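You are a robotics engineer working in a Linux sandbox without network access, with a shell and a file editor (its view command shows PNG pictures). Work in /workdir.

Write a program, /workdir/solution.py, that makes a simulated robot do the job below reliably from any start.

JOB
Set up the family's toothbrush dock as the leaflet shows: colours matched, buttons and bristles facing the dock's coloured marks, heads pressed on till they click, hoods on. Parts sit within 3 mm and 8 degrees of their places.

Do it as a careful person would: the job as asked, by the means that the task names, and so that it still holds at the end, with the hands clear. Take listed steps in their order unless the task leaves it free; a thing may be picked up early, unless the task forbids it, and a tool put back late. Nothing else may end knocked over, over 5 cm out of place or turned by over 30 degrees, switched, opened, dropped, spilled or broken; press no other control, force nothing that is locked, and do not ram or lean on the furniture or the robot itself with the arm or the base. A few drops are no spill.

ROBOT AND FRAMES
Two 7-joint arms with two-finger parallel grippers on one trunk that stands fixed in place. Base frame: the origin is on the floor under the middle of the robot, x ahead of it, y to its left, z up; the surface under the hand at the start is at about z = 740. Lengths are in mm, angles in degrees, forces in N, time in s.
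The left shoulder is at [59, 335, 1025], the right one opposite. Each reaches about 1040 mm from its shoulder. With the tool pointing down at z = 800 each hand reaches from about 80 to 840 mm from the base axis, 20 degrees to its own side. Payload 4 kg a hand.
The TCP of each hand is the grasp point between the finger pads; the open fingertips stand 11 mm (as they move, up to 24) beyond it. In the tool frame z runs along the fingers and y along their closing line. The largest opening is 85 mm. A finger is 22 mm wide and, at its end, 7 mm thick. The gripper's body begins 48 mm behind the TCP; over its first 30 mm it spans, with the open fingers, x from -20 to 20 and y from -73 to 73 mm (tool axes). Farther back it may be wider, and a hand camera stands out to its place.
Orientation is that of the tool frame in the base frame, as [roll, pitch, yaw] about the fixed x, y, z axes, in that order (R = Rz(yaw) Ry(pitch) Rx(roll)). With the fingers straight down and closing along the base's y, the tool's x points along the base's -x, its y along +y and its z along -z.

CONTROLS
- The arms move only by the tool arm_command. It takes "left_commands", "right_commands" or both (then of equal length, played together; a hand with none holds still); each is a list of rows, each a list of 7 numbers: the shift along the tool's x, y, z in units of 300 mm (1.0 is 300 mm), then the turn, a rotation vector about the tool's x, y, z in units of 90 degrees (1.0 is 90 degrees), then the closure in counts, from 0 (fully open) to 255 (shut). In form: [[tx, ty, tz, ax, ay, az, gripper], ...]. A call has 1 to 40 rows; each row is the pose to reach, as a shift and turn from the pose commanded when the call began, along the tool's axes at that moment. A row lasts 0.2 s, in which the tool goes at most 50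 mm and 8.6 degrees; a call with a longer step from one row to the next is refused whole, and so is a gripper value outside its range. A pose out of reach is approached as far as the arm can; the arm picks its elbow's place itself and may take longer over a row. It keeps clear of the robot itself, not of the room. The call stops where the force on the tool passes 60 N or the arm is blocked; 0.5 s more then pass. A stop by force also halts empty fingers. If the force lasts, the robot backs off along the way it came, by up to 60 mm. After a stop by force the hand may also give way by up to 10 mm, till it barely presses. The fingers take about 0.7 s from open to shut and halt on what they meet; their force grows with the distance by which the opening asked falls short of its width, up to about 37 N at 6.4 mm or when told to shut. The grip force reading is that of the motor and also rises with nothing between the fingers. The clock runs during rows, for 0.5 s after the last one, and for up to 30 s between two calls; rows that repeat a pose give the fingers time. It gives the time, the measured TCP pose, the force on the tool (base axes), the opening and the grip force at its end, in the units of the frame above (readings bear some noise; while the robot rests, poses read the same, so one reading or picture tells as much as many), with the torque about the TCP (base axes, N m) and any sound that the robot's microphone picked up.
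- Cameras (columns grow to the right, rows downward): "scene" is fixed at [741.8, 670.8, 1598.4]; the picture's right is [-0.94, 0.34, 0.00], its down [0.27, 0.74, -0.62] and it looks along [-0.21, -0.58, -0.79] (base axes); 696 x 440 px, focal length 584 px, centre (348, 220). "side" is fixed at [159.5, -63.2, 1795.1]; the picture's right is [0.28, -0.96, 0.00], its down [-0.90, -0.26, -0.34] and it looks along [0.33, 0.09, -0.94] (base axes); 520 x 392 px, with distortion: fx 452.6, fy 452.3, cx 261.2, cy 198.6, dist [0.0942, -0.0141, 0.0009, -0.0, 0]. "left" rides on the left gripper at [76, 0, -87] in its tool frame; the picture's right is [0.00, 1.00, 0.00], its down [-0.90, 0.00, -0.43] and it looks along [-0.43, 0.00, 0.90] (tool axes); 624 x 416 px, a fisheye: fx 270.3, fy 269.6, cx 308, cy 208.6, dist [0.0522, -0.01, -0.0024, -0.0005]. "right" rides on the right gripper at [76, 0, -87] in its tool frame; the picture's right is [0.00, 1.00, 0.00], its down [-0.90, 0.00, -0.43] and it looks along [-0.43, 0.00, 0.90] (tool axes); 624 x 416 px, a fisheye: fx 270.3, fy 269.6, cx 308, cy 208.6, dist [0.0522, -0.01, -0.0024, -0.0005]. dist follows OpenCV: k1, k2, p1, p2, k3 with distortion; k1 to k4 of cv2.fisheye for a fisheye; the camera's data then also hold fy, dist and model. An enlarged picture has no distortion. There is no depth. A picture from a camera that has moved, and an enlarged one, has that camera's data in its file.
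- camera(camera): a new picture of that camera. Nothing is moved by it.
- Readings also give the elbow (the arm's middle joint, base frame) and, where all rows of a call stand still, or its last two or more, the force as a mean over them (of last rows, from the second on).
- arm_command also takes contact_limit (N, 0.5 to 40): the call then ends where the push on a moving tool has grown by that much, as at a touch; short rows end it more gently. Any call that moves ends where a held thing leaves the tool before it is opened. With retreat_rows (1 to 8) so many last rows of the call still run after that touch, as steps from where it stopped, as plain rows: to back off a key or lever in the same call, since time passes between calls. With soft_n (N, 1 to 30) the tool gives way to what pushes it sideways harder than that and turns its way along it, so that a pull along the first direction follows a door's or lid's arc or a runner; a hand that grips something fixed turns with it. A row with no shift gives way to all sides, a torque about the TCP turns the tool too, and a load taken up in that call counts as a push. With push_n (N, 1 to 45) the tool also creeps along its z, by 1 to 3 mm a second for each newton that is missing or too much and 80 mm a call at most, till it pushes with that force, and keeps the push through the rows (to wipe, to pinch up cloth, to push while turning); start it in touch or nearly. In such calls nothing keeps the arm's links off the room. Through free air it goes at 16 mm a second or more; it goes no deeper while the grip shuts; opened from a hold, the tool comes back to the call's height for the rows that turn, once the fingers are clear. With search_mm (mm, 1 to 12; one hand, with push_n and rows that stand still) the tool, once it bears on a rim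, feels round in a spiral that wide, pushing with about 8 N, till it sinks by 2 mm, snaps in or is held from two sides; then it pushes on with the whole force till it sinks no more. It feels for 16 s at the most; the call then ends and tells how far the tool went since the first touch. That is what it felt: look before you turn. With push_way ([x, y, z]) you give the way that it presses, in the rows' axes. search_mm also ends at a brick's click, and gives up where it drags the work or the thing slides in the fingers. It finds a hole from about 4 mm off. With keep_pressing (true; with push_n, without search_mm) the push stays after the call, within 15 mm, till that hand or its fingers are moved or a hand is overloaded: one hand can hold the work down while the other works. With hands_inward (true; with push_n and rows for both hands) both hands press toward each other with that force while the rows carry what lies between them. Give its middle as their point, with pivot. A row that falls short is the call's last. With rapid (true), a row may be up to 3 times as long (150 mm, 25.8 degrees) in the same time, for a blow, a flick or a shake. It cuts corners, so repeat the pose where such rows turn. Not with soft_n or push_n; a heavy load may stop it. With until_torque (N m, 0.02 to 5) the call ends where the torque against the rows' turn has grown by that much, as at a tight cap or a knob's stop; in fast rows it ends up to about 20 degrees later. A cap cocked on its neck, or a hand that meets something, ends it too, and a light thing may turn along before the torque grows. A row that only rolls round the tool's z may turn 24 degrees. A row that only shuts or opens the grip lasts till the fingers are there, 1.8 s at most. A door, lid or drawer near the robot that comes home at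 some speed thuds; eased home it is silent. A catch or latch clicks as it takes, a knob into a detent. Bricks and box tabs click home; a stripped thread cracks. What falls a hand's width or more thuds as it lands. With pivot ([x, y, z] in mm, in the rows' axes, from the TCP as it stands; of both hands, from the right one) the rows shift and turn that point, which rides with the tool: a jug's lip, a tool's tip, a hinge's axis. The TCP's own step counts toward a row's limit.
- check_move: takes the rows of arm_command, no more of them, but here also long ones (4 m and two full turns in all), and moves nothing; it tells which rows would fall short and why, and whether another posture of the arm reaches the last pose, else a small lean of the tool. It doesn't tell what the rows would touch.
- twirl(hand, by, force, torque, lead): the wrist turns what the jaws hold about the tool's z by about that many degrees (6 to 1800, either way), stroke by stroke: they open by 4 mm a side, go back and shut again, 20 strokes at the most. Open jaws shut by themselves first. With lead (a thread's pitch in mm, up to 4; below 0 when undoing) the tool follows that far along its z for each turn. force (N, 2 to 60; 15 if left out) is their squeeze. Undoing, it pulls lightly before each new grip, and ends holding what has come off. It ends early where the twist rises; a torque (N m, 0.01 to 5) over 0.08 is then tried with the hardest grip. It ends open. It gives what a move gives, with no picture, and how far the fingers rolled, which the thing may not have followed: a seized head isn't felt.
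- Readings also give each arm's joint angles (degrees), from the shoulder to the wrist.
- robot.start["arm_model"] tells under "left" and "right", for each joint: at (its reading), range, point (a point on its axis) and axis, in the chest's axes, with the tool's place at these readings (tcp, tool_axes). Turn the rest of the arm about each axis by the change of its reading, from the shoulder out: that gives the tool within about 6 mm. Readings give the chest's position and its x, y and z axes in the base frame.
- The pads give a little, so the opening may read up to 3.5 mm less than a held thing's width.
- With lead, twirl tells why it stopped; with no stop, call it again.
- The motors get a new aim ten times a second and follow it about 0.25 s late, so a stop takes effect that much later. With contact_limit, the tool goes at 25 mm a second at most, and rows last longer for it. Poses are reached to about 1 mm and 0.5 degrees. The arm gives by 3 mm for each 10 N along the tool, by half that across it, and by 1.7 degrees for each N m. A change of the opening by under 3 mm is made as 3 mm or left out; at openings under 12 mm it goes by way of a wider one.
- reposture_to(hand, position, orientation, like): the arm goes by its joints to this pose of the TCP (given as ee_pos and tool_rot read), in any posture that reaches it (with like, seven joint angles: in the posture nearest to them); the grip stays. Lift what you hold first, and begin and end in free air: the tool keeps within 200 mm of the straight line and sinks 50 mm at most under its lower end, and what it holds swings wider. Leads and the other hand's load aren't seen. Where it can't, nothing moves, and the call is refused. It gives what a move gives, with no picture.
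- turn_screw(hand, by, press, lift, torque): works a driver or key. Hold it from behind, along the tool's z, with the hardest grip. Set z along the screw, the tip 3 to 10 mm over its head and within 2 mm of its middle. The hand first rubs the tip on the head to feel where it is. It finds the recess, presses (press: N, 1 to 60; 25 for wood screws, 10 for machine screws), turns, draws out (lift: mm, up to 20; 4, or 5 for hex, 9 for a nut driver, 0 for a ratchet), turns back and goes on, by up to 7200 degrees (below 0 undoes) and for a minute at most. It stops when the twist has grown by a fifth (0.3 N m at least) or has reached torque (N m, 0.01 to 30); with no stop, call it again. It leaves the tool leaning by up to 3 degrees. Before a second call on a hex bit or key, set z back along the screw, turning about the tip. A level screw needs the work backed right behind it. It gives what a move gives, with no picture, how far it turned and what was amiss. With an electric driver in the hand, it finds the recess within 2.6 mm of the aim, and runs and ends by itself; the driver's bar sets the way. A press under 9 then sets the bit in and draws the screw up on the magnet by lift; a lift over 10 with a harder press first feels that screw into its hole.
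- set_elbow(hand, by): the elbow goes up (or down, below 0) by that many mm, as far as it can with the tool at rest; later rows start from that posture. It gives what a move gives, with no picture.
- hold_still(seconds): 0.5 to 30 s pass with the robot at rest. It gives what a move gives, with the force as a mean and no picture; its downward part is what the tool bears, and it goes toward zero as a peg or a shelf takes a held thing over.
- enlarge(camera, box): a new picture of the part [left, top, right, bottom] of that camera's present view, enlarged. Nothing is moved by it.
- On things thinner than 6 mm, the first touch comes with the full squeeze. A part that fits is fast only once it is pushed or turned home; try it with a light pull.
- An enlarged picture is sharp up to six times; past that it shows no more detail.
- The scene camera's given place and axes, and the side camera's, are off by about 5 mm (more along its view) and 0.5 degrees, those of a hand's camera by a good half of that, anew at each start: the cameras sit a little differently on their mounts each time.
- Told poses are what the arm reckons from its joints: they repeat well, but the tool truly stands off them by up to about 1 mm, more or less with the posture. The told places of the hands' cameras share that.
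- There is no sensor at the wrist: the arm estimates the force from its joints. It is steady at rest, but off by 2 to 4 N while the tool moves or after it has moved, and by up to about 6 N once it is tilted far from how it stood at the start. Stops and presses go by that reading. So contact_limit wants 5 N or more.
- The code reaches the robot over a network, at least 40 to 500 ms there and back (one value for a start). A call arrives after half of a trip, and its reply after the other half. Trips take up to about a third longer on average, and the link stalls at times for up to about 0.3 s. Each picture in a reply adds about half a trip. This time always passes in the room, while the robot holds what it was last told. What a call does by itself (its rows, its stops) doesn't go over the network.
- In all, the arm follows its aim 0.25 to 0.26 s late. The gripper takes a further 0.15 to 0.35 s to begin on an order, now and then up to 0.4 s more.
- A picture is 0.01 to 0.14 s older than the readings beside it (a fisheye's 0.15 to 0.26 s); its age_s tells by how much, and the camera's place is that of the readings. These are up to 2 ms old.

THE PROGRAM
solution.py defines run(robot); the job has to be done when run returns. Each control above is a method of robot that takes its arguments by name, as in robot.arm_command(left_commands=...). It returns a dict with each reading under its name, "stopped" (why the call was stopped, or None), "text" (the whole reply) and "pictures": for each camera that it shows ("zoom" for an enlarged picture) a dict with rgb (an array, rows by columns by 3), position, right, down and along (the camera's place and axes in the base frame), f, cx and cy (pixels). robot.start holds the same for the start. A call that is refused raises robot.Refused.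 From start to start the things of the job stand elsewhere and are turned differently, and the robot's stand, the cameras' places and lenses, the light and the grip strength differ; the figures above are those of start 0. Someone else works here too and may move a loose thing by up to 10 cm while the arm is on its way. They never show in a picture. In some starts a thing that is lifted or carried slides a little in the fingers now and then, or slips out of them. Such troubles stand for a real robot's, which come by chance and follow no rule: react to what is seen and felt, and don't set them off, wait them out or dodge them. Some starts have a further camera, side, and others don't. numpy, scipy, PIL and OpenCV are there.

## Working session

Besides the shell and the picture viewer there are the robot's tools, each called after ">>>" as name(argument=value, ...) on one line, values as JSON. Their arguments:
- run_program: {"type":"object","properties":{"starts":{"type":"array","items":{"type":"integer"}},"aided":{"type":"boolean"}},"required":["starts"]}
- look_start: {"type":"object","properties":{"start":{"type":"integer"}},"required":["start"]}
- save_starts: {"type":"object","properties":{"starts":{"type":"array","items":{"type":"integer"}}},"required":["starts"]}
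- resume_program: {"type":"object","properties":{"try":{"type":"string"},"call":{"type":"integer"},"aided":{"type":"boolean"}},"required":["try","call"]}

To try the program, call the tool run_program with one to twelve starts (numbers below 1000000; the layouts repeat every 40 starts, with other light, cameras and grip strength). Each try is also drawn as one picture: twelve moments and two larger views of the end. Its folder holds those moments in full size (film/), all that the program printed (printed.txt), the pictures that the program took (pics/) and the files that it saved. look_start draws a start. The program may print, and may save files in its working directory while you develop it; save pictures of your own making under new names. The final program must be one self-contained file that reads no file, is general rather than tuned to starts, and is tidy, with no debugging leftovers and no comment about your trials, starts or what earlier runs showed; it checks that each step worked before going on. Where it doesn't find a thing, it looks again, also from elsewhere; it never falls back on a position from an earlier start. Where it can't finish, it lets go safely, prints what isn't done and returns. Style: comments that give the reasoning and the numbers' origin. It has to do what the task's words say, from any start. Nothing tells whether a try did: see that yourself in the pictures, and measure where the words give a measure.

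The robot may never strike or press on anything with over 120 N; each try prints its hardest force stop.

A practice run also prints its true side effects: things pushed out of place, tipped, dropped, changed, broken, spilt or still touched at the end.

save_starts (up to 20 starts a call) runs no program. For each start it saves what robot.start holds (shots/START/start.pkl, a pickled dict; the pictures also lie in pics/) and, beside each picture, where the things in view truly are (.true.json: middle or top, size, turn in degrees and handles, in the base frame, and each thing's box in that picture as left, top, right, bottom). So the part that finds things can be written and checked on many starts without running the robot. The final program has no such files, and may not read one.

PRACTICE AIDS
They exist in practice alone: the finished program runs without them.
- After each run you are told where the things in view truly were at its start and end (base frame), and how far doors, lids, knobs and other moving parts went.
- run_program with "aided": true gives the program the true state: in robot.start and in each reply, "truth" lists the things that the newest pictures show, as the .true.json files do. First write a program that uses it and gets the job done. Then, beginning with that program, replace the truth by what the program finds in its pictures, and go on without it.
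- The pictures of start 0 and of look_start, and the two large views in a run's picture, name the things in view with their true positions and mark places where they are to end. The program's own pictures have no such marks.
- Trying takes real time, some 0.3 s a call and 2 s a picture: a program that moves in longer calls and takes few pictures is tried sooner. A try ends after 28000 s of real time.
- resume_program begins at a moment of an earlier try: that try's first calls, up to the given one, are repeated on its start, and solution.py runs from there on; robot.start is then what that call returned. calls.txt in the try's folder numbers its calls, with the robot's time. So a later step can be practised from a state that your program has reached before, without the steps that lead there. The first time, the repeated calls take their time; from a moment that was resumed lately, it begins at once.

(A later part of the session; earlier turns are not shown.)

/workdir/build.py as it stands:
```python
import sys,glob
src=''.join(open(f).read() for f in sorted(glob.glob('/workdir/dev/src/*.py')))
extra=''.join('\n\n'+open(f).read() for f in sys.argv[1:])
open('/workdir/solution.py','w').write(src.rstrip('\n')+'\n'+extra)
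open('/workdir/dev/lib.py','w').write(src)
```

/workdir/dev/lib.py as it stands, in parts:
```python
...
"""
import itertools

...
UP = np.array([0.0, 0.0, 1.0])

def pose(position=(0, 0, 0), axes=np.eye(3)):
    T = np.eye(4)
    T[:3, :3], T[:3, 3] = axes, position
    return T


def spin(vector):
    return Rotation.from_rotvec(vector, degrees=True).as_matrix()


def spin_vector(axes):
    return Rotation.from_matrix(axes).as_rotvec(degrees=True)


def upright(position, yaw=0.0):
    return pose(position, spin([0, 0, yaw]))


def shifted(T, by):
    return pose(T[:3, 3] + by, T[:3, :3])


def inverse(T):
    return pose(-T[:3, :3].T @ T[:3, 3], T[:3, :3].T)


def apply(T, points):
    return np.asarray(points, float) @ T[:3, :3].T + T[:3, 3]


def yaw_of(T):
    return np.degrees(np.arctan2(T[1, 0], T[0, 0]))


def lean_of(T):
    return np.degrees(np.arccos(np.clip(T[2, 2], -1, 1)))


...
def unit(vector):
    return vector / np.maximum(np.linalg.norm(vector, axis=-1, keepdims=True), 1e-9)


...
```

View /tmp/m.png

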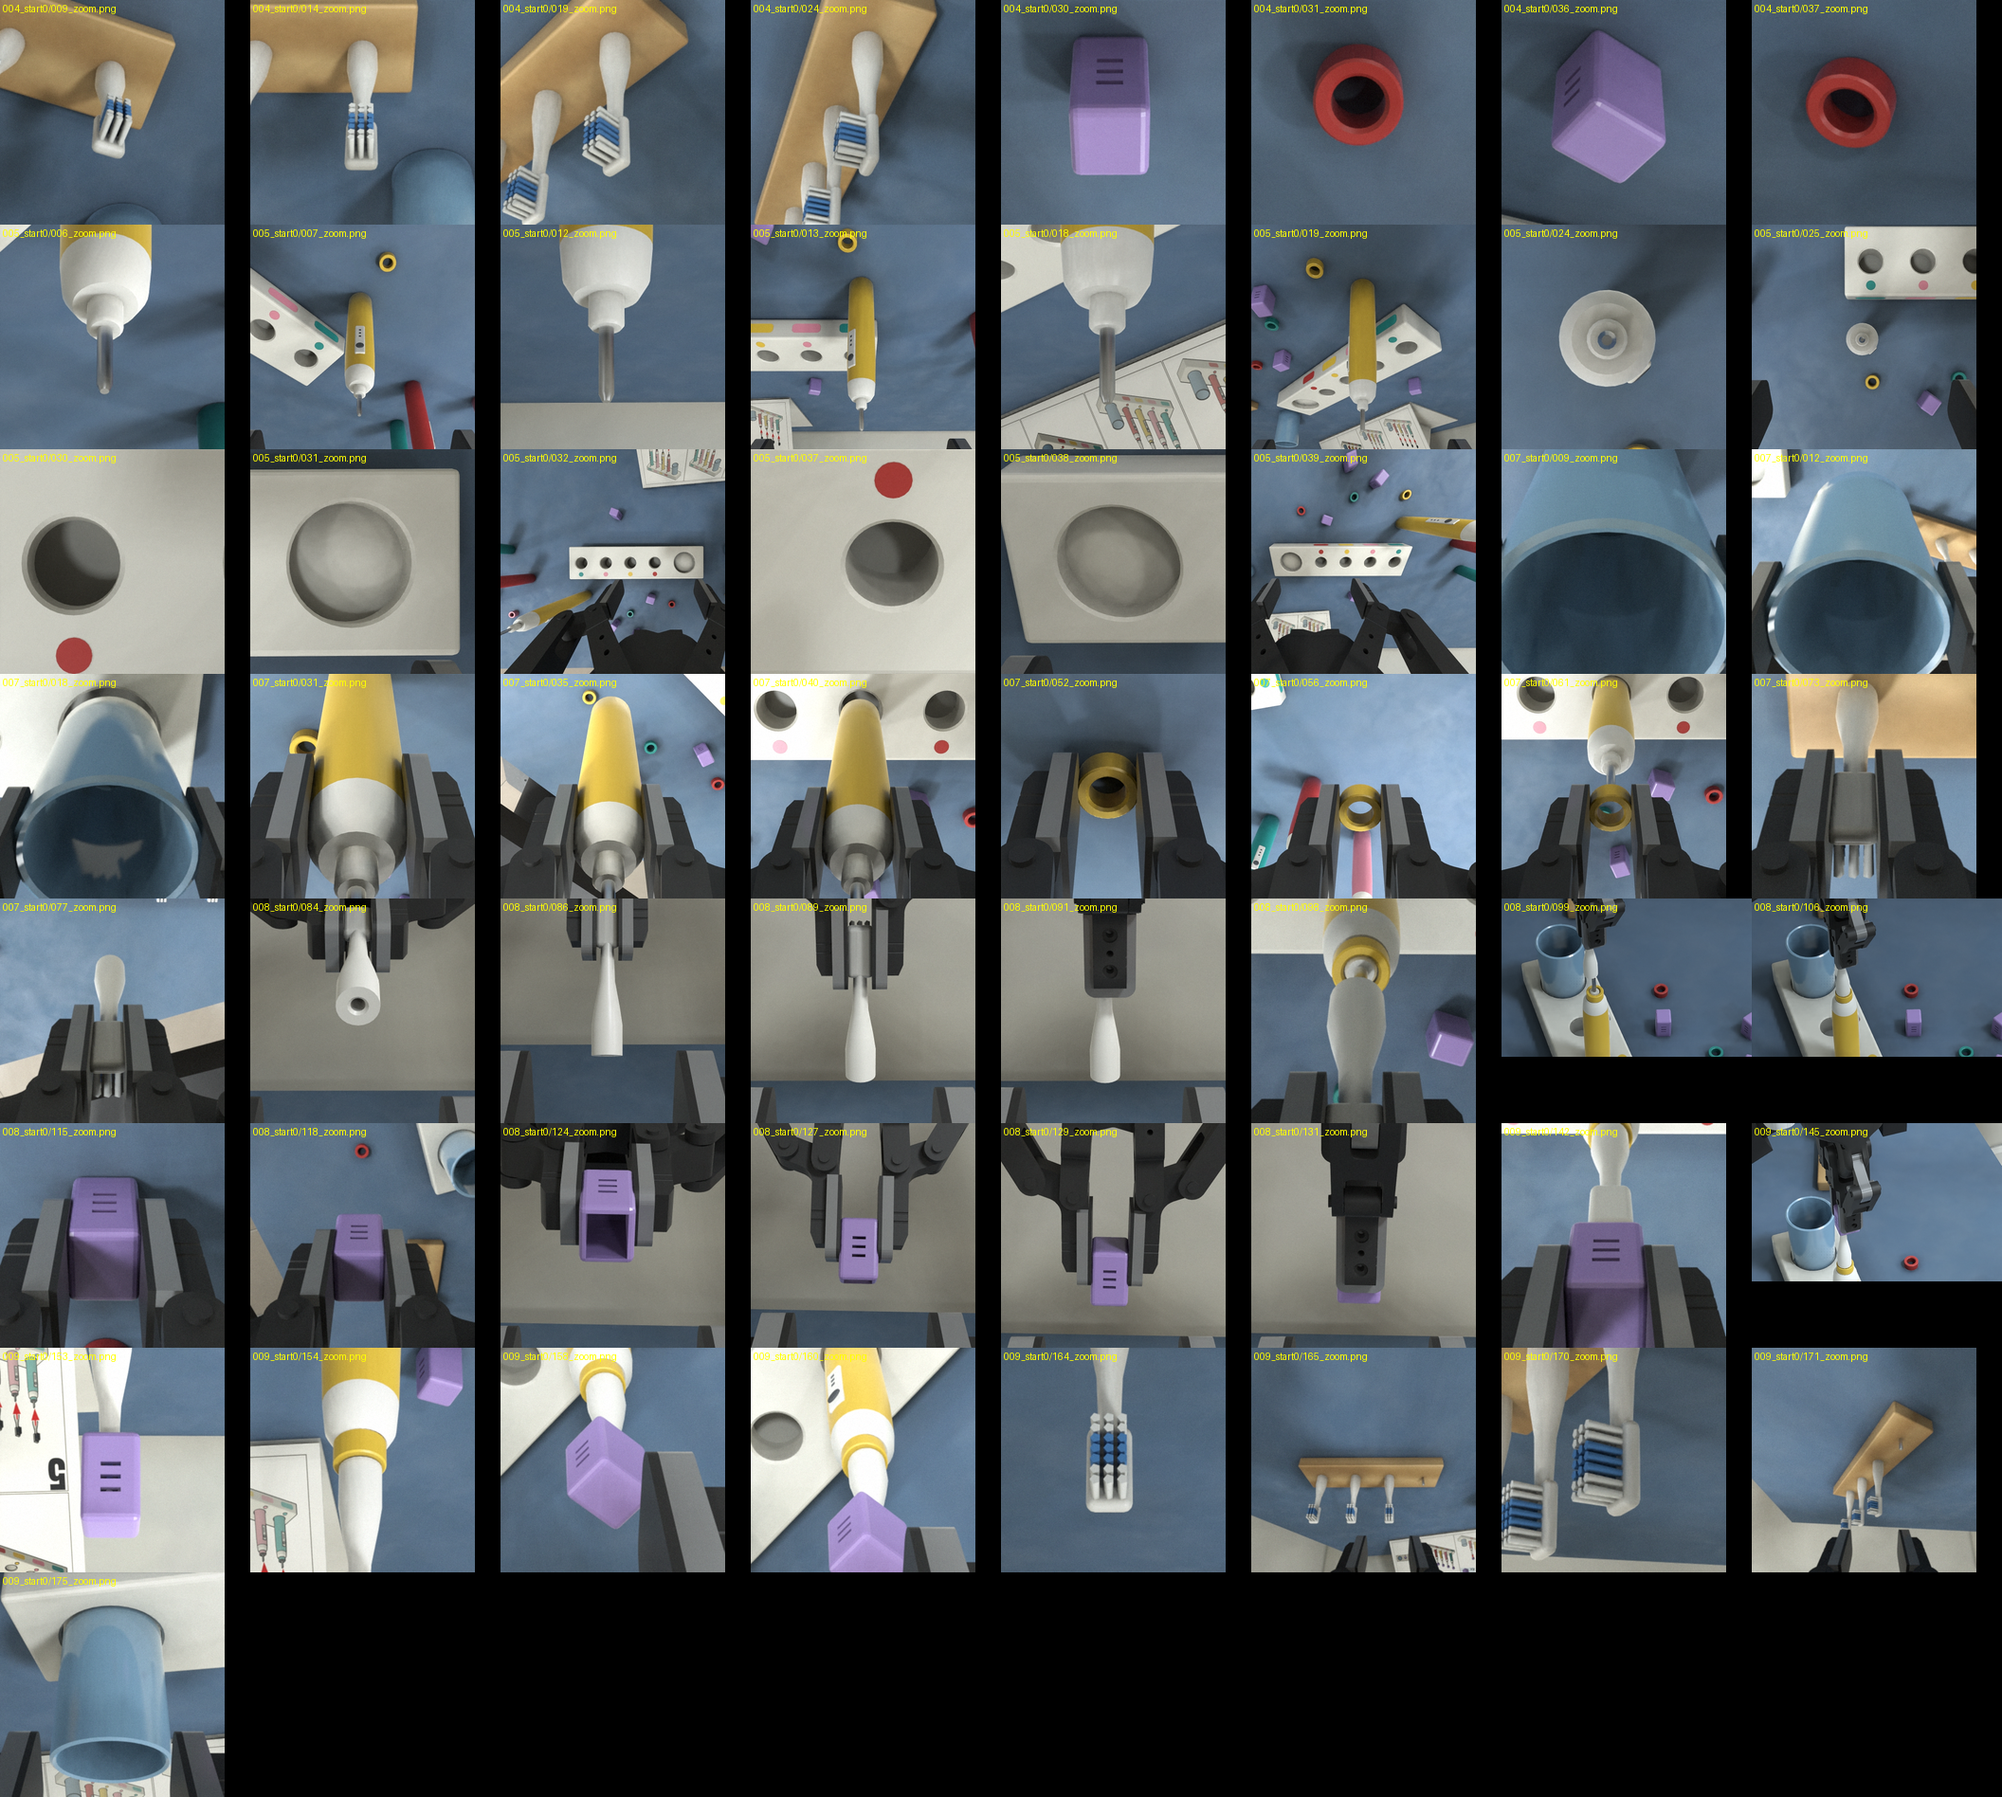

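```bash
cd /workdir && cat > dev/src/10_shapes.py <<'E'
# ---------------------------------------------------------------------------------------------
# Shapes. A shape is a list of convex pieces. Its origin is the middle of its foot, z is up and
# its front (marks, button, bristles) faces -y. Sizes are measured from enlarged pictures.
# ---------------------------------------------------------------------------------------------


class Piece:
    """A convex solid or, with `facing`, a flat mark that shows from that side only."""

    def __init__(self, corners, paint, facing=None):
        self.corners, self.paint, self.facing = np.asarray(corners, float), paint, facing
        if facing is None:
            self.planes = np.unique(ConvexHull(self.corners).equations.round(5), axis=0)

    def entry(self, eye, points, grow):
        """Share of the way from `eye` to each point at which that ray enters; inf if it misses."""
        room = grow - self.planes[:, 3] - self.planes[:, :3] @ eye
        rate = (points - eye) @ self.planes[:, :3].T
        share = room / np.where(np.abs(rate) < 1e-9, 1e-9, rate)
        enter = np.where(rate < 0, share, -np.inf).max(axis=1)
        leave = np.where(rate < 0, np.inf, share).min(axis=1)
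        return np.where((enter < leave) & (leave > 0), enter, np.inf)


def circle(radius, centre=(0, 0, 0), corners=32):
    a = np.linspace(0, 2 * np.pi, corners, endpoint=False)
    return np.stack([radius * np.cos(a), radius * np.sin(a), 0 * a], axis=1) + centre


def lathe(paint, *profile):
    """A turned piece from (radius, height) pairs."""
    return Piece(np.vstack([circle(r, (0, 0, z)) for r, z in profile]), paint)


def block(paint, low, high, rounding=0.0):
    low, high = np.add(low, rounding), np.subtract(high, rounding)
    ways = np.array([w for w in itertools.product((0, 1), repeat=3) if any(w)], float)
    corners = [np.where(np.array(side) > 0, high, low) + rounding * unit(ways) * side
               for side in itertools.product((-1, 1), repeat=3)]
    return Piece(np.unique(np.vstack(corners), axis=0), paint)


def disc(paint, radius, centre, facing=UP):
    rim = circle(radius) if facing[2] else circle(radius)[:, [0, 2, 1]]
    return Piece(rim + centre, paint, np.array(facing, float))


def moved(shape, T):
    return [Piece(apply(T, p.corners), p.paint, None if p.facing is None else T[:3, :3] @ p.facing)
            for p in shape]


def solids(shape):
    return [p for p in shape if p.facing is None]


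TABLE_Z = 740.0
COLOURS = ("teal", "pink", "yellow", "red")
SOCKETS_X = (-135.0, -75.0, -15.0, 45.0)
WELL_X = 118.0
PEGS_X = (-75.0, -25.0, 25.0, 75.0)
FRONT = (0, -1, 0)

DOCK = ([block("white", (-165, -40, 0), (165, 40, 34), 2.5), disc(None, 25, (WELL_X, 0, 32.5))]
        + [disc(None, 14, (x, 0, 32.5)) for x in SOCKETS_X]
        + [disc(None, 5.5, (x, -28, 34)) for x in SOCKETS_X])
RACK = [block("wood", (-100, -23, 0), (100, 23, 16), 1.5)]
# The leaflet is a board that leans back over its base plate; its origin is under the front edge.
LEAFLET = [Piece([(x, y, z) for x in (-216, 216)
                  for y, z in ((0, 0), (205, 0), (150, 268), (165, 262))], "white")]
BEAKER = [lathe("beaker", (22.5, 0), (24, 2), (27.75, 79.3), (27.2, 80)), disc(None, 25.3, (0, 0, 80))]
HEAD = [lathe("white", (6.5, 0), (6.5, 14), (3.3, 36)), lathe("white", (3.3, 36), (3, 52)),
        block("white", (-6.2, -2.3, 51), (6.2, 2.3, 74), 1.8),
        block("white", (-5.1, -12.4, 52.5), (5.1, -2, 72), 0.8)]
HOOD = [block("purple", (-9, -10, 0), (9, 10, 28), 1.6)]


def handle_shape(colour):
    return [lathe(colour, (11.5, 0), (13, 2), (13, 110), (12.6, 124)),
            lathe("white", (12.6, 124), (11.6, 135), (8.6, 140)),
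            lathe("white", (4.7, 140), (4.7, 148), (3.8, 149)),
            lathe("steel", (2, 149), (2, 166.5), (1, 169)),
            disc(None, 4.7, (0, 0, 148))]


def panel_shape():
    face = [(x, -13.8, z) for x in (-4.5, 4.5) for z in (70, 110)]
    return [Piece(face, "white", np.array(FRONT, float)), disc("dark", 3.5, (0, -14.2, 100), FRONT)]


def ring_shape(colour):
    return [lathe(colour, (8, 0), (8.5, 0.5), (8.5, 7.5), (8, 8)), disc(None, 5.2, (0, 0, 7.2))]


E
cat > dev/src/20_vision.py <<'E'
# ---------------------------------------------------------------------------------------------
# Pictures, and fitting a shape's outline to their edges
# ---------------------------------------------------------------------------------------------

# A paint's tint is (log red/green, log blue/green) less the table's, which takes out both the
# exposure and the camera's colour cast.
TINTS = {"table": (0.0, 0.0), "white": (0.21, -0.24), "wood": (0.42, -0.55), "purple": (0.35, 0.16),
         "teal": (-0.58, -0.23), "pink": (0.63, -0.04), "yellow": (0.37, -1.09), "red": (1.3, -0.18)}


def tint_of(rgb):
    light = np.log(np.asarray(rgb, np.float32) + 4)
    return np.stack([light[..., 0] - light[..., 1], light[..., 2] - light[..., 1]], axis=-1)


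def sample(image, pixels):
    """The image at any array of (column, row) places; 0 outside it."""
    flat = np.float32(pixels).reshape(-1, 2)
    padded = np.vstack([flat, np.zeros((-len(flat) % 1024, 2), np.float32)]).reshape(-1, 1024, 2)
    values = cv2.remap(image, padded, None, cv2.INTER_LINEAR).reshape((-1,) + image.shape[2:])
    return values[:len(flat)].reshape(np.shape(pixels)[:-1] + image.shape[2:])


def told_pose(picture):
    axes = np.array([picture["right"], picture["down"], picture["along"]]).T
    return pose(picture["position"], Rotation.from_matrix(axes).as_matrix())


class Eye:
    """What is learnt about one hand camera in the course of the job."""

    def __init__(self):
        self.mount = np.eye(4)  # the true camera in the frame of the told one
        self.table_tint = np.zeros(2)


class View:
    """One picture. `blockers` are (shape, pose) pairs that may hide things: the fingers, say."""

    def __init__(self, picture, eye, blockers=()):
        self.rgb, self.eye, self.blockers = np.asarray(picture["rgb"]), eye, list(blockers)
        self.told = told_pose(picture)
        self.focal = np.array([picture["f"], picture.get("fy", picture["f"])])
        self.centre = np.array([picture["cx"], picture["cy"]]) - 0.5
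        self.bend = picture["dist"] if picture.get("model") == "fisheye" else None
        self.memo = {}

    @property
    def pose(self):
        return self.told @ self.eye.mount

    def pixels(self, points, camera=None):
        seen = apply(inverse(self.pose if camera is None else camera), points)
        if self.bend is None:
            return seen[..., :2] / np.maximum(seen[..., 2:], 1.0) * self.focal + self.centre
        off = np.maximum(np.linalg.norm(seen[..., :2], axis=-1, keepdims=True), 1e-9)
        angle = np.minimum(np.arctan2(off, seen[..., 2:]), 1.6)
        bent = angle * np.polyval([*self.bend[::-1], 1.0], angle ** 2)
        return seen[..., :2] / off * bent * self.focal + self.centre

    def covers(self, pixels, border=3):
        return ((pixels > border) & (pixels < np.array(self.rgb.shape[1::-1]) - 1 - border)).all(-1)

    def scale(self, point):
        """Pixels to the millimetre at that point."""
        return self.focal[0] / np.linalg.norm(point - self.pose[:3, 3])

    def hidden(self, points, blockers=()):
        result = np.zeros(len(points), bool)
        for shape, T in [*self.blockers, *blockers]:
            back = inverse(T)
            eye, local = apply(back, self.pose[:3, 3]), apply(back, points)
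            for piece in solids(shape):
                result |= piece.entry(eye, local, 0.5) < 1
        return result

    def smooth(self, blur):
        return cv2.GaussianBlur(np.float32(self.rgb), (0, 0), blur)

    def slopes(self, blur):
        """Gradients across and down of each channel, in units of the picture's own grain."""
        key = "slopes", round(blur * 2)
        if key not in self.memo:
            image = np.sqrt(self.smooth(key[1] / 2) + 20)  # evens out light and shade
            both = [cv2.Sobel(image, cv2.CV_32F, *way) / 8 for way in ((1, 0), (0, 1))]
            grain = np.median(np.linalg.norm(np.dstack(both)[::4, ::4], axis=2)) + 0.02 / blur
            self.memo[key] = [g / grain for g in both]
        return self.memo[key]

    def likeness(self, paint):
        """How much each pixel looks like that paint rather than any other, from 0 to 1."""
        if "paints" not in self.memo:
            image = self.smooth(np.clip(self.focal[0] / 700, 0.7, 2.5))
            tint = tint_of(image) - self.eye.table_tint
            odds = {}
            for name, ideal in TINTS.items():
                # Cameras differ in saturation, so tints spread along their line from white.
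                line = np.subtract(ideal, TINTS["white"])
                off = tint - np.float32(ideal)
                along = off @ np.float32(unit(line))
                far = ((off ** 2).sum(-1) - along ** 2) / (0.07 + 0.06 * np.linalg.norm(line)) ** 2
                odds[name] = np.exp(-0.5 * (far + along ** 2 / (0.07 + 0.25 * np.linalg.norm(line)) ** 2))
            total = sum(odds.values()) + 0.02
            lit = np.clip((image.max(-1) - 25) / 20, 0, 1)  # near black, a tint means nothing
            self.memo["paints"] = {name: np.float32(odds[name] / total * lit) for name in odds}
        return self.memo["paints"][paint]


class Outline:
    """The points of a shape's outline that a view shows, with their outward normals there."""

    def __init__(self, shape, T, view, blockers=(), count=260):
        seen_from = inverse(view.pose) @ T
        eye = inverse(seen_from)[:3, 3]
        loops = []
        for piece in shape:
            corners = apply(seen_from, piece.corners)
            shows = piece.facing is None or piece.facing @ unit(eye - piece.corners.mean(0)) > 0.12
            if shows and corners[:, 2].min() > 5:
                flat = np.float32(corners[:, :2] / corners[:, 2:])
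                order = cv2.convexHull(flat, returnPoints=False)[:, 0]
                order = np.append(order, order[0])
                run = np.append(0, np.cumsum(np.linalg.norm(np.diff(flat[order], axis=0), axis=1)))
                loops.append((piece, piece.corners[order], run))
        spacing = max(sum(run[-1] for *_, run in loops) / count, 1.5 / view.focal[0])
        points, ways, paints = [np.zeros((0, 3))], [np.zeros((0, 3))], []
        for piece, corners, run in loops:
            at = np.arange(spacing / 2, run[-1], spacing)
            side = np.searchsorted(run, at) - 1
            way = corners[side + 1] - corners[side]
            on = corners[side] + way * ((at - run[side]) / np.diff(run)[side])[:, None]
            keep = np.ones(len(on), bool)
            for other in solids(shape)[piece.facing is not None:]:  # marks lie on the first piece
                if other is not piece:
                    # Where pieces of one paint overlap there is no edge, whichever is in front.
                    limit = np.inf if other.paint == piece.paint else 0.999
                    keep &= other.entry(eye, on, -0.05) >= limit
            points.append(on[keep])
            ways.append(unit(way[keep]))
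            paints += [piece.paint] * keep.sum()
        points, ways = np.vstack(points), np.vstack(ways)
        pixels = view.pixels(apply(T, points))
        along = unit(view.pixels(apply(T, points + 0.1 * ways)) - pixels)
        keep = view.covers(pixels) & ~view.hidden(apply(T, points), blockers)
        self.points, self.pixels = points[keep], pixels[keep]
        self.normals = np.stack([along[keep, 1], -along[keep, 0]], axis=1)
        self.paints = np.array(paints, object)[keep]
        self.scale = view.scale(apply(T, self.points.mean(0)) if keep.any() else T[:3, 3])

    def edges(self, view, reach):
        """For each point: how far out (pixels) the best edge within `reach` lies, and its merit."""
        steps = np.linspace(-reach, reach, 25)
        places = self.pixels[:, None] + steps[:, None] * self.normals[:, None]
        dx, dy = (sample(g, places) for g in view.slopes(np.clip(reach / 6, 1, 4)))
        nx, ny = self.normals[:, 0, None, None], self.normals[:, 1, None, None]
        across, along = (np.linalg.norm(g, axis=2) for g in (dx * nx + dy * ny, dy * nx - dx * ny))
        before, here, after = across[:, :-2], across[:, 1:-1], across[:, 2:]
        strength = np.maximum(here - 1.5 * along[:, 1:-1] - 1, 0) * (here > before) * (here >= after)
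        merit = strength / (strength + 3)
        best = np.argmax(np.sqrt(strength) * merit * np.exp(-(steps[1:-1] / reach) ** 2), axis=1)
        a, b, c, merit = (v[np.arange(len(best)), best] for v in (before, here, after, merit))
        between_steps = np.clip(0.5 * (c - a) / np.maximum(2 * b - a - c, 1e-6), -0.5, 0.5)
        return steps[best + 1] + between_steps * (steps[1] - steps[0]), merit

    def scores(self, view, shifts, coarse):
        """The merit of this outline for each row of pixel shifts, from edges and from paint."""
        places = self.pixels + shifts
        blur = np.clip(0.7 * coarse * self.scale, 1, 6)
        dx, dy = (sample(g, places) for g in view.slopes(blur))
        nx, ny = self.normals[:, :1], self.normals[:, 1:]
        across, along = (np.linalg.norm(g, axis=2) for g in (dx * nx + dy * ny, dy * nx - dx * ny))
        strength = np.maximum(across - 1.5 * along - 1, 0)
        total = strength / (strength + 8)
        for paint in set(self.paints) & set(TINTS):
            mine = self.paints == paint
            step = self.normals[mine] * 1.5 * blur
            inner, outer = (sample(view.likeness(paint), places[:, mine] + s) for s in (-step, step))
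            total[:, mine] += 0.5 * (inner - outer)
        return total.sum(axis=1)


def nudge(change):
    return pose(change[:3], spin(change[3:]))


def search(shape, guess, views, reach, turns=(0,), blockers=(), plane=np.eye(3)[:2]):
    """The best pose among shifts of up to `reach` along the rows of `plane`, and turns about z."""
    step = max(reach / 20, 0.4)
    line = np.arange(-reach, reach + step / 2, step)
    grid = np.stack(np.meshgrid(line, line), axis=-1).reshape(-1, 2)
    best_score, best = -np.inf, guess
    for turn in turns:
        T = guess @ upright((0, 0, 0), turn)
        score, count = np.zeros(len(grid)), 10
        for view in views:
            line = Outline(shape, T, view, blockers, count=120)
            if len(line.points):
                points = apply(T, line.points)
                rates = np.array([view.pixels(points + way) - line.pixels for way in plane])
                score += line.scores(view, np.einsum("ga,anp->gnp", grid, rates), step)
                count += len(points)
        if score.max() / count > best_score:
            best_score, best = score.max() / count, shifted(T, grid[score.argmax()] @ plane)
    return best


Fit = collections.namedtuple("Fit", "pose support")


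def fit(shape, guess, views, spread, blockers=(), start=None, frame=None, eye=None, reach=2.0):
    """Draws the outline onto the edges; `support` is the share of it that then lies on one.

    The pose is expected within `spread` (three shifts, three turns) of `guess`, along and about the
    axes of `frame`. With `eye`, that camera's mount is fitted as well.
    """
    frame = guess if frame is None else frame
    local = inverse(frame) @ guess
    spread = np.array([*spread, *([2.0] * 3 + [0.4] * 3 if eye else [])], float)
    change = np.zeros(len(spread))
    if start is not None:
        first = inverse(frame) @ start @ inverse(local)
        change[:6] = [*first[:3, 3], *spin_vector(first[:3, :3])]

    def placed(values):
        if eye:
            eye.mount = nudge(values[6:])
        return frame @ nudge(values[:6]) @ local

    support = 0.0
    for band in reach, 0.7 * reach, 0.5 * reach, 0.8, 0.6, 0.5:
        rates, misses, weights, limits = [], [], [], []
        for view in views:
            line = Outline(shape, placed(change), view, blockers)
            if len(line.points) < 12:
                continue
            window = max(band * line.scale, 2.5)
            miss, merit = line.edges(view, window)
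            moves = [view.pixels(apply(placed(change + 0.01 * way), line.points)) - line.pixels
                     for way in np.eye(len(change))]
            rates.append(np.einsum("knp,np->nk", np.array(moves), line.normals) / 0.01)
            misses.append(miss)
            # Neighbouring points err alike, so a view counts as 25 readings good to 0.1 mm.
            weights.append(merit * 25 / len(miss) / max(0.1 * line.scale, 0.4) ** 2)
            limits.append(np.stack([np.full(len(miss), window), merit], axis=1))
        if not rates:
            return Fit(placed(change), 0.0)
        rates, misses, weights = np.vstack(rates), np.hstack(misses), np.hstack(weights)
        window, merit = np.vstack(limits).T
        step = np.zeros(len(change))
        for tight in 1.5, 1.0, 0.7, 0.6:
            trust = weights * np.maximum(1 - ((misses - rates @ step) / (tight * window)) ** 2, 0) ** 2
            step = np.linalg.solve(rates.T @ (rates * trust[:, None]) + np.diag(spread ** -2),
                                   rates.T @ (trust * misses) - change / spread ** 2)
        change += step
        support = np.mean((np.abs(misses - rates @ step) < 0.6 * window) & (merit > 0.4))
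    return Fit(placed(change), support)


E
sed -i 's/^import itertools/import collections\nimport itertools/' dev/src/00_head.py
cat > dev/dbg.py <<'E'
import sys; sys.path.insert(0,'/workdir/dev')
from lib import *
import json,pickle,time,glob
np.set_printoptions(precision=2,suppress=True,linewidth=200)
def loadpic(f):
    p=json.load(open(f.replace('.png','.json'))); p['rgb']=cv2.imread(f)[...,::-1].copy(); return p
def draw(view,items,blockers=(),crop=False,size=None,label=None):
    im=view.rgb.copy(); allp=[]
    k=1
    lines=[Outline(s,T,view,blockers,count=200) for s,T in items]
    pts=np.vstack([l.pixels for l in lines]); off=np.zeros(2)
    if crop and len(pts):
        c=(pts.min(0)+pts.max(0))/2; h=np.ptp(pts,axis=0).max()*0.6+8; off=c-h; k=(size or 400)/(2*h)
        im=cv2.warpAffine(im,np.float32([[k,0,-off[0]*k],[0,k,-off[1]*k]]),(size or 400,size or 400),flags=cv2.INTER_CUBIC)
    elif size:
        k=size/max(im.shape[:2]); im=cv2.warpAffine(cv2.GaussianBlur(im,(0,0),0.6),np.float32([[k,0,0],[0,k,0]]),(size,size))
    for l in lines:
        if not len(l.points): continue
        w=max(0.5*l.scale,2.5); m,q=l.edges(view,w)
        for p,mm,qq in zip(l.pixels,m,q):
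            cv2.circle(im,tuple(np.int32(np.round((p-off)*k*16))),12,(0,255,0) if qq>0.4 and abs(mm)<0.6*w else (255,0,0),-1,cv2.LINE_AA,4)
    if label: cv2.putText(im,label,(3,13),0,0.42,(255,255,0),1,cv2.LINE_AA)
    return im
def sheet(ims,cols,out='/tmp/m.png'):
    h=max(i.shape[0] for i in ims); w=max(i.shape[1] for i in ims); n=-(-len(ims)//cols)
    S=np.zeros((n*h,cols*w,3),np.uint8)
    for k,i in enumerate(ims): S[k//cols*h:k//cols*h+i.shape[0],k%cols*w:k%cols*w+i.shape[1]]=i
    cv2.imwrite(out,S[...,::-1])
def show(T): return '(%.2f %.2f %.2f yaw %.1f lean %.1f)'%(*T[:3,3],yaw_of(T),lean_of(T))
E
python3 build.py; cat > /tmp/cal.py <<'E'
import sys; sys.path.insert(0,'/workdir/dev')
from dbg import *
ims=[]
for s in (0,2,5,6,7,10,13,17):
    L=pickle.load(open(f'/workdir/runs/010_start{s}/log.pkl','rb'))
    t=[t for e in L for t in e['truth'] if t['name']=='toothbrush dock'][0]
    G=upright([*t['centre'][:2],740],t['yaw'])
    for h in ('right','left'):
        eye=Eye(); E=[e for e in L if e['hand']==h]
        eye.table_tint=np.median(tint_of(E[1]['pic']['rgb'][60:190,150:450]).reshape(-1,2),0)
        V=[View(e['pic'],eye) for e in E[4:]]
        t0=time.time()
        r=fit(DOCK,G,V,(5,5,.5,.1,.1,3),eye=eye,reach=6)
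        print(s,h,show(G),show(r.pose),round(r.support,2),eye.mount[:3,3],spin_vector(eye.mount[:3,:3]),round(time.time()-t0,1))
        if s in(0,7,17) and h=='left': ims+=[draw(v,[(DOCK,r.pose)],size=400) for v in V]
sheet(ims,5)
E
python3 /tmp/cal.py
```

```text
0 right (569.00 56.00 740.00 yaw -90.0 lean 0.0) (567.58 55.59 740.38 yaw -90.2 lean 0.1) 0.95 [1.34 0.88 6.14] [-0.06 -0.03  0.03] 0.4
0 left (569.00 56.00 740.00 yaw -90.0 lean 0.0) (568.89 55.19 739.76 yaw -90.4 lean 0.1) 0.92 [ 0.26 -0.86 -3.94] [-0.04  0.33  0.34] 0.2
2 right (631.00 -14.00 740.00 yaw -83.0 lean 0.0) (632.04 -13.34 740.74 yaw -83.5 lean 0.1) 0.94 [ 1.5  -1.07  0.78] [-0.21  0.47 -0.09] 0.2
2 left (631.00 -14.00 740.00 yaw -83.0 lean 0.0) (631.16 -14.48 740.13 yaw -83.5 lean 0.0) 0.9 [-1.06  2.19 -6.94] [ 0.09 -0.08  0.14] 0.2
5 right (668.00 136.00 740.00 yaw 10.0 lean 0.0) (668.83 135.50 740.31 yaw 10.1 lean 0.0) 0.91 [ 1.2   0.16 -1.03] [-0.1  -0.24  0.32] 0.2
5 left (668.00 136.00 740.00 yaw 10.0 lean 0.0) (667.84 136.23 740.02 yaw 10.1 lean 0.0) 0.92 [3.   1.43 1.85] [-0.02  0.11  0.03] 0.2
6 right (881.00 132.00 740.00 yaw -12.0 lean 0.0) (879.95 131.48 739.36 yaw -12.5 lean 0.1) 0.87 [-1.69 -2.53  5.08] [-0.1  -0.16 -0.01] 0.2
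6 left (881.00 132.00 740.00 yaw -12.0 lean 0.0) (880.27 132.43 739.77 yaw -12.3 lean 0.0) 0.92 [-2.36  0.09 -0.44] [ 0.33  0.19 -0.22] 0.2
7 right (794.00 -66.00 740.00 yaw -106.0 lean 0.0) (794.67 -65.00 740.81 yaw -105.8 lean 0.1) 0.92 [-0.13 -3.98 -1.1 ] [ 0.13  0.11 -0.05] 0.2
7 left (794.00 -66.00 740.00 yaw -106.0 lean 0.0) (792.61 -67.33 739.44 yaw -105.8 lean 0.0) 0.87 [-2.28  0.15 -0.76] [-0.03 -0.05 -0.59] 0.2
10 right (678.00 203.00 740.00 yaw 38.0 lean 0.0) (679.58 202.56 739.82 yaw 37.3 lean 0.1) 0.93 [-3.45 -0.16 -7.38] [ 0.15 -0.09  0.22] 0.2
10 left (678.00 203.00 740.00 yaw 38.0 lean 0.0) (678.60 204.34 739.29 yaw 37.8 lean 0.1) 0.94 [ 0.6  -0.15 -1.9 ] [ 0.1  -0.16 -0.42] 0.2
13 right (781.00 73.00 740.00 yaw 7.0 lean 0.0) (780.77 71.53 740.02 yaw 6.5 lean 0.1) 0.92 [ 1.16 -1.69 -2.58] [-0.25  0.33  0.1 ] 0.2
13 left (781.00 73.00 740.00 yaw 7.0 lean 0.0) (780.73 72.93 740.42 yaw 6.7 lean 0.0) 0.92 [ 1.37 -0.51 -7.1 ] [-0.09 -0.35 -0.08] 0.2
17 right (523.00 147.00 740.00 yaw 31.0 lean 0.0) (522.63 145.77 740.86 yaw 30.5 lean 0.1) 0.92 [-3.65  0.42  2.63] [-0.23  0.    0.15] 0.2
17 left (523.00 147.00 740.00 yaw 31.0 lean 0.0) (523.25 146.48 740.25 yaw 30.2 lean 0.0) 0.93 [-1.87  2.66  4.71] [-0.07 -0.32  0.25] 0.2
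```

View /tmp/m.png

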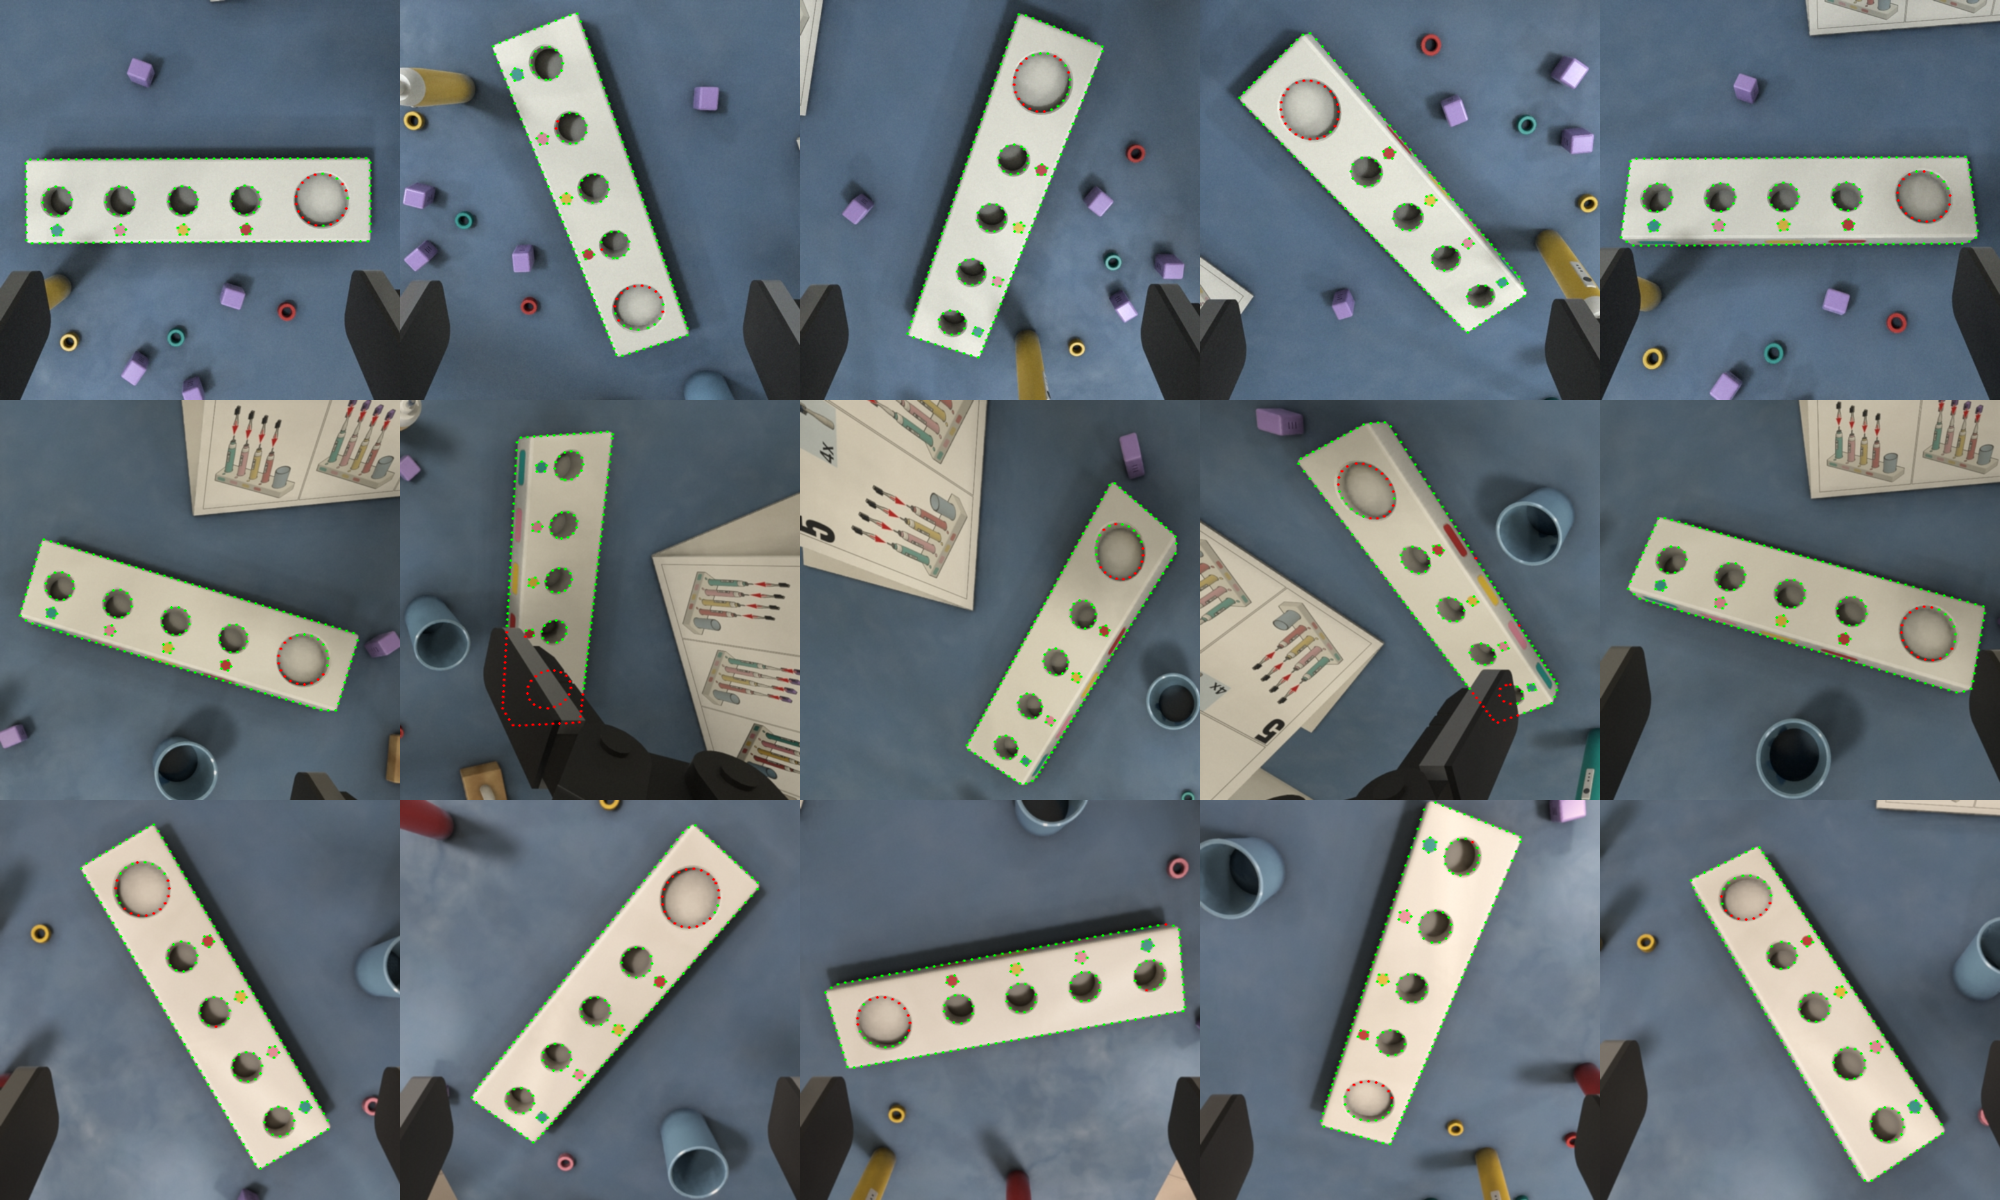

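```bash
cd /workdir && grep -h enlarge runs/00{4,5}_start0/calls.txt | cut -c1-70 | head -9; cat > /tmp/g.py <<'E'
import sys; sys.path.insert(0,'/workdir/dev')
from dbg import *
eyes={h:Eye() for h in('left','right')}
eyes['left'].mount=nudge([0.26,-0.86,-3.94,-0.04,0.33,0.34]); eyes['right'].mount=nudge([1.34,0.88,6.14,-0.06,-0.03,0.03])
L=pickle.load(open(f'/workdir/runs/010_start0/log.pkl','rb'))
for h,i in(('right',1),('left',10)): eyes[h].table_tint=np.median(tint_of(L[i]['pic']['rgb'][60:190,150:450]).reshape(-1,2),0)
def V(run,n):
    c=[l for l in open(f'/workdir/runs/{run:03d}_start0/calls.txt') if l.split() and l.split()[0].strip(':.').isdigit() and int(l.split()[0].strip(':.'))==n][0]
    return View(loadpic(f'/workdir/runs/{run:03d}_start0/pics/{n:03d}_zoom.png'),eyes['left' if 'left' in c else 'right'])
T={}
for t in L[1]['truth']+L[10]['truth']: T.setdefault(t['name'],{})[tuple(t['centre'])]=t['yaw']
def G(name,near=None):
    c=min(T[name],key=lambda c:0 if near is None else np.hypot(c[0]-near[0],c[1]-near[1])); return upright([c[0],c[1],756 if 'head' in name else 740],T[name][c])
ims=[]
for name,shape,g,vs in (('head',HEAD,G('toothbrush head',(490,-211)),[V(4,n) for n in(9,14,19,24)]),('hood',HOOD,G('bristle hood',(474,23)),[V(4,n) for n in(30,36)]),
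   ('ring',ring_shape('red'),G('red collar ring'),[V(4,n) for n in(31,37)]),('handle',handle_shape('yellow')+panel_shape(),G('yellow toothbrush handle'),[V(5,n) for n in(6,7,12,13,18,24)]),('dock',DOCK,G('toothbrush dock'),[V(5,n) for n in(31,38)])):
    t0=time.time(); s=search(shape,g,vs,8); r=fit(shape,s,vs,(3,3,1,.3,.3,5))
    print(name,show(g),show(s),show(r.pose),r.support,time.time()-t0)
    ims+=[draw(v,[(shape,r.pose)],crop=True,size=500) for v in vs]
sheet(ims,4)
E
python3 /tmp/g.py
```

```text
8 9.9 s enlarge
12 15.3 s enlarge
16 21.4 s enlarge
20 26.1 s enlarge
24 40.2 s enlarge
25 40.8 s enlarge
29 48.4 s enlarge
30 49.0 s enlarge
4 14.5 s enlargeTraceback (most recent call last):
  File "/tmp/g.py", line 15, in <module>
    for name,shape,g,vs in (('head',HEAD,G('toothbrush head',(490,-211)),[V(4,n) for n in(9,14,19,24)]),('hood',HOOD,G('bristle hood',(474,23)),[V(4,n) for n in(30,36)]),
                                                                                                                                                 ~^^^^^
  File "/tmp/g.py", line 8, in V
    c=[l for l in open(f'/workdir/runs/{run:03d}_start0/calls.txt') if l.split() and l.split()[0].strip(':.').isdigit() and int(l.split()[0].strip(':.'))==n][0]
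      ~~~~~~~~~~~~~~~~~~~~~~~~~~~~~~~~~~~~~~~~~~~~~~~~~~~~~~~~~~~~~~~~~~~~~~~~~~~~~~~~~~~~~~~~~~~~~~~~~~~~~~~~~~~~~~~~~~~~~~~~~~~~~~~~~~~~~~~~~~~~~~~~~~~~~~~^^^
IndexError: list index out of range
```

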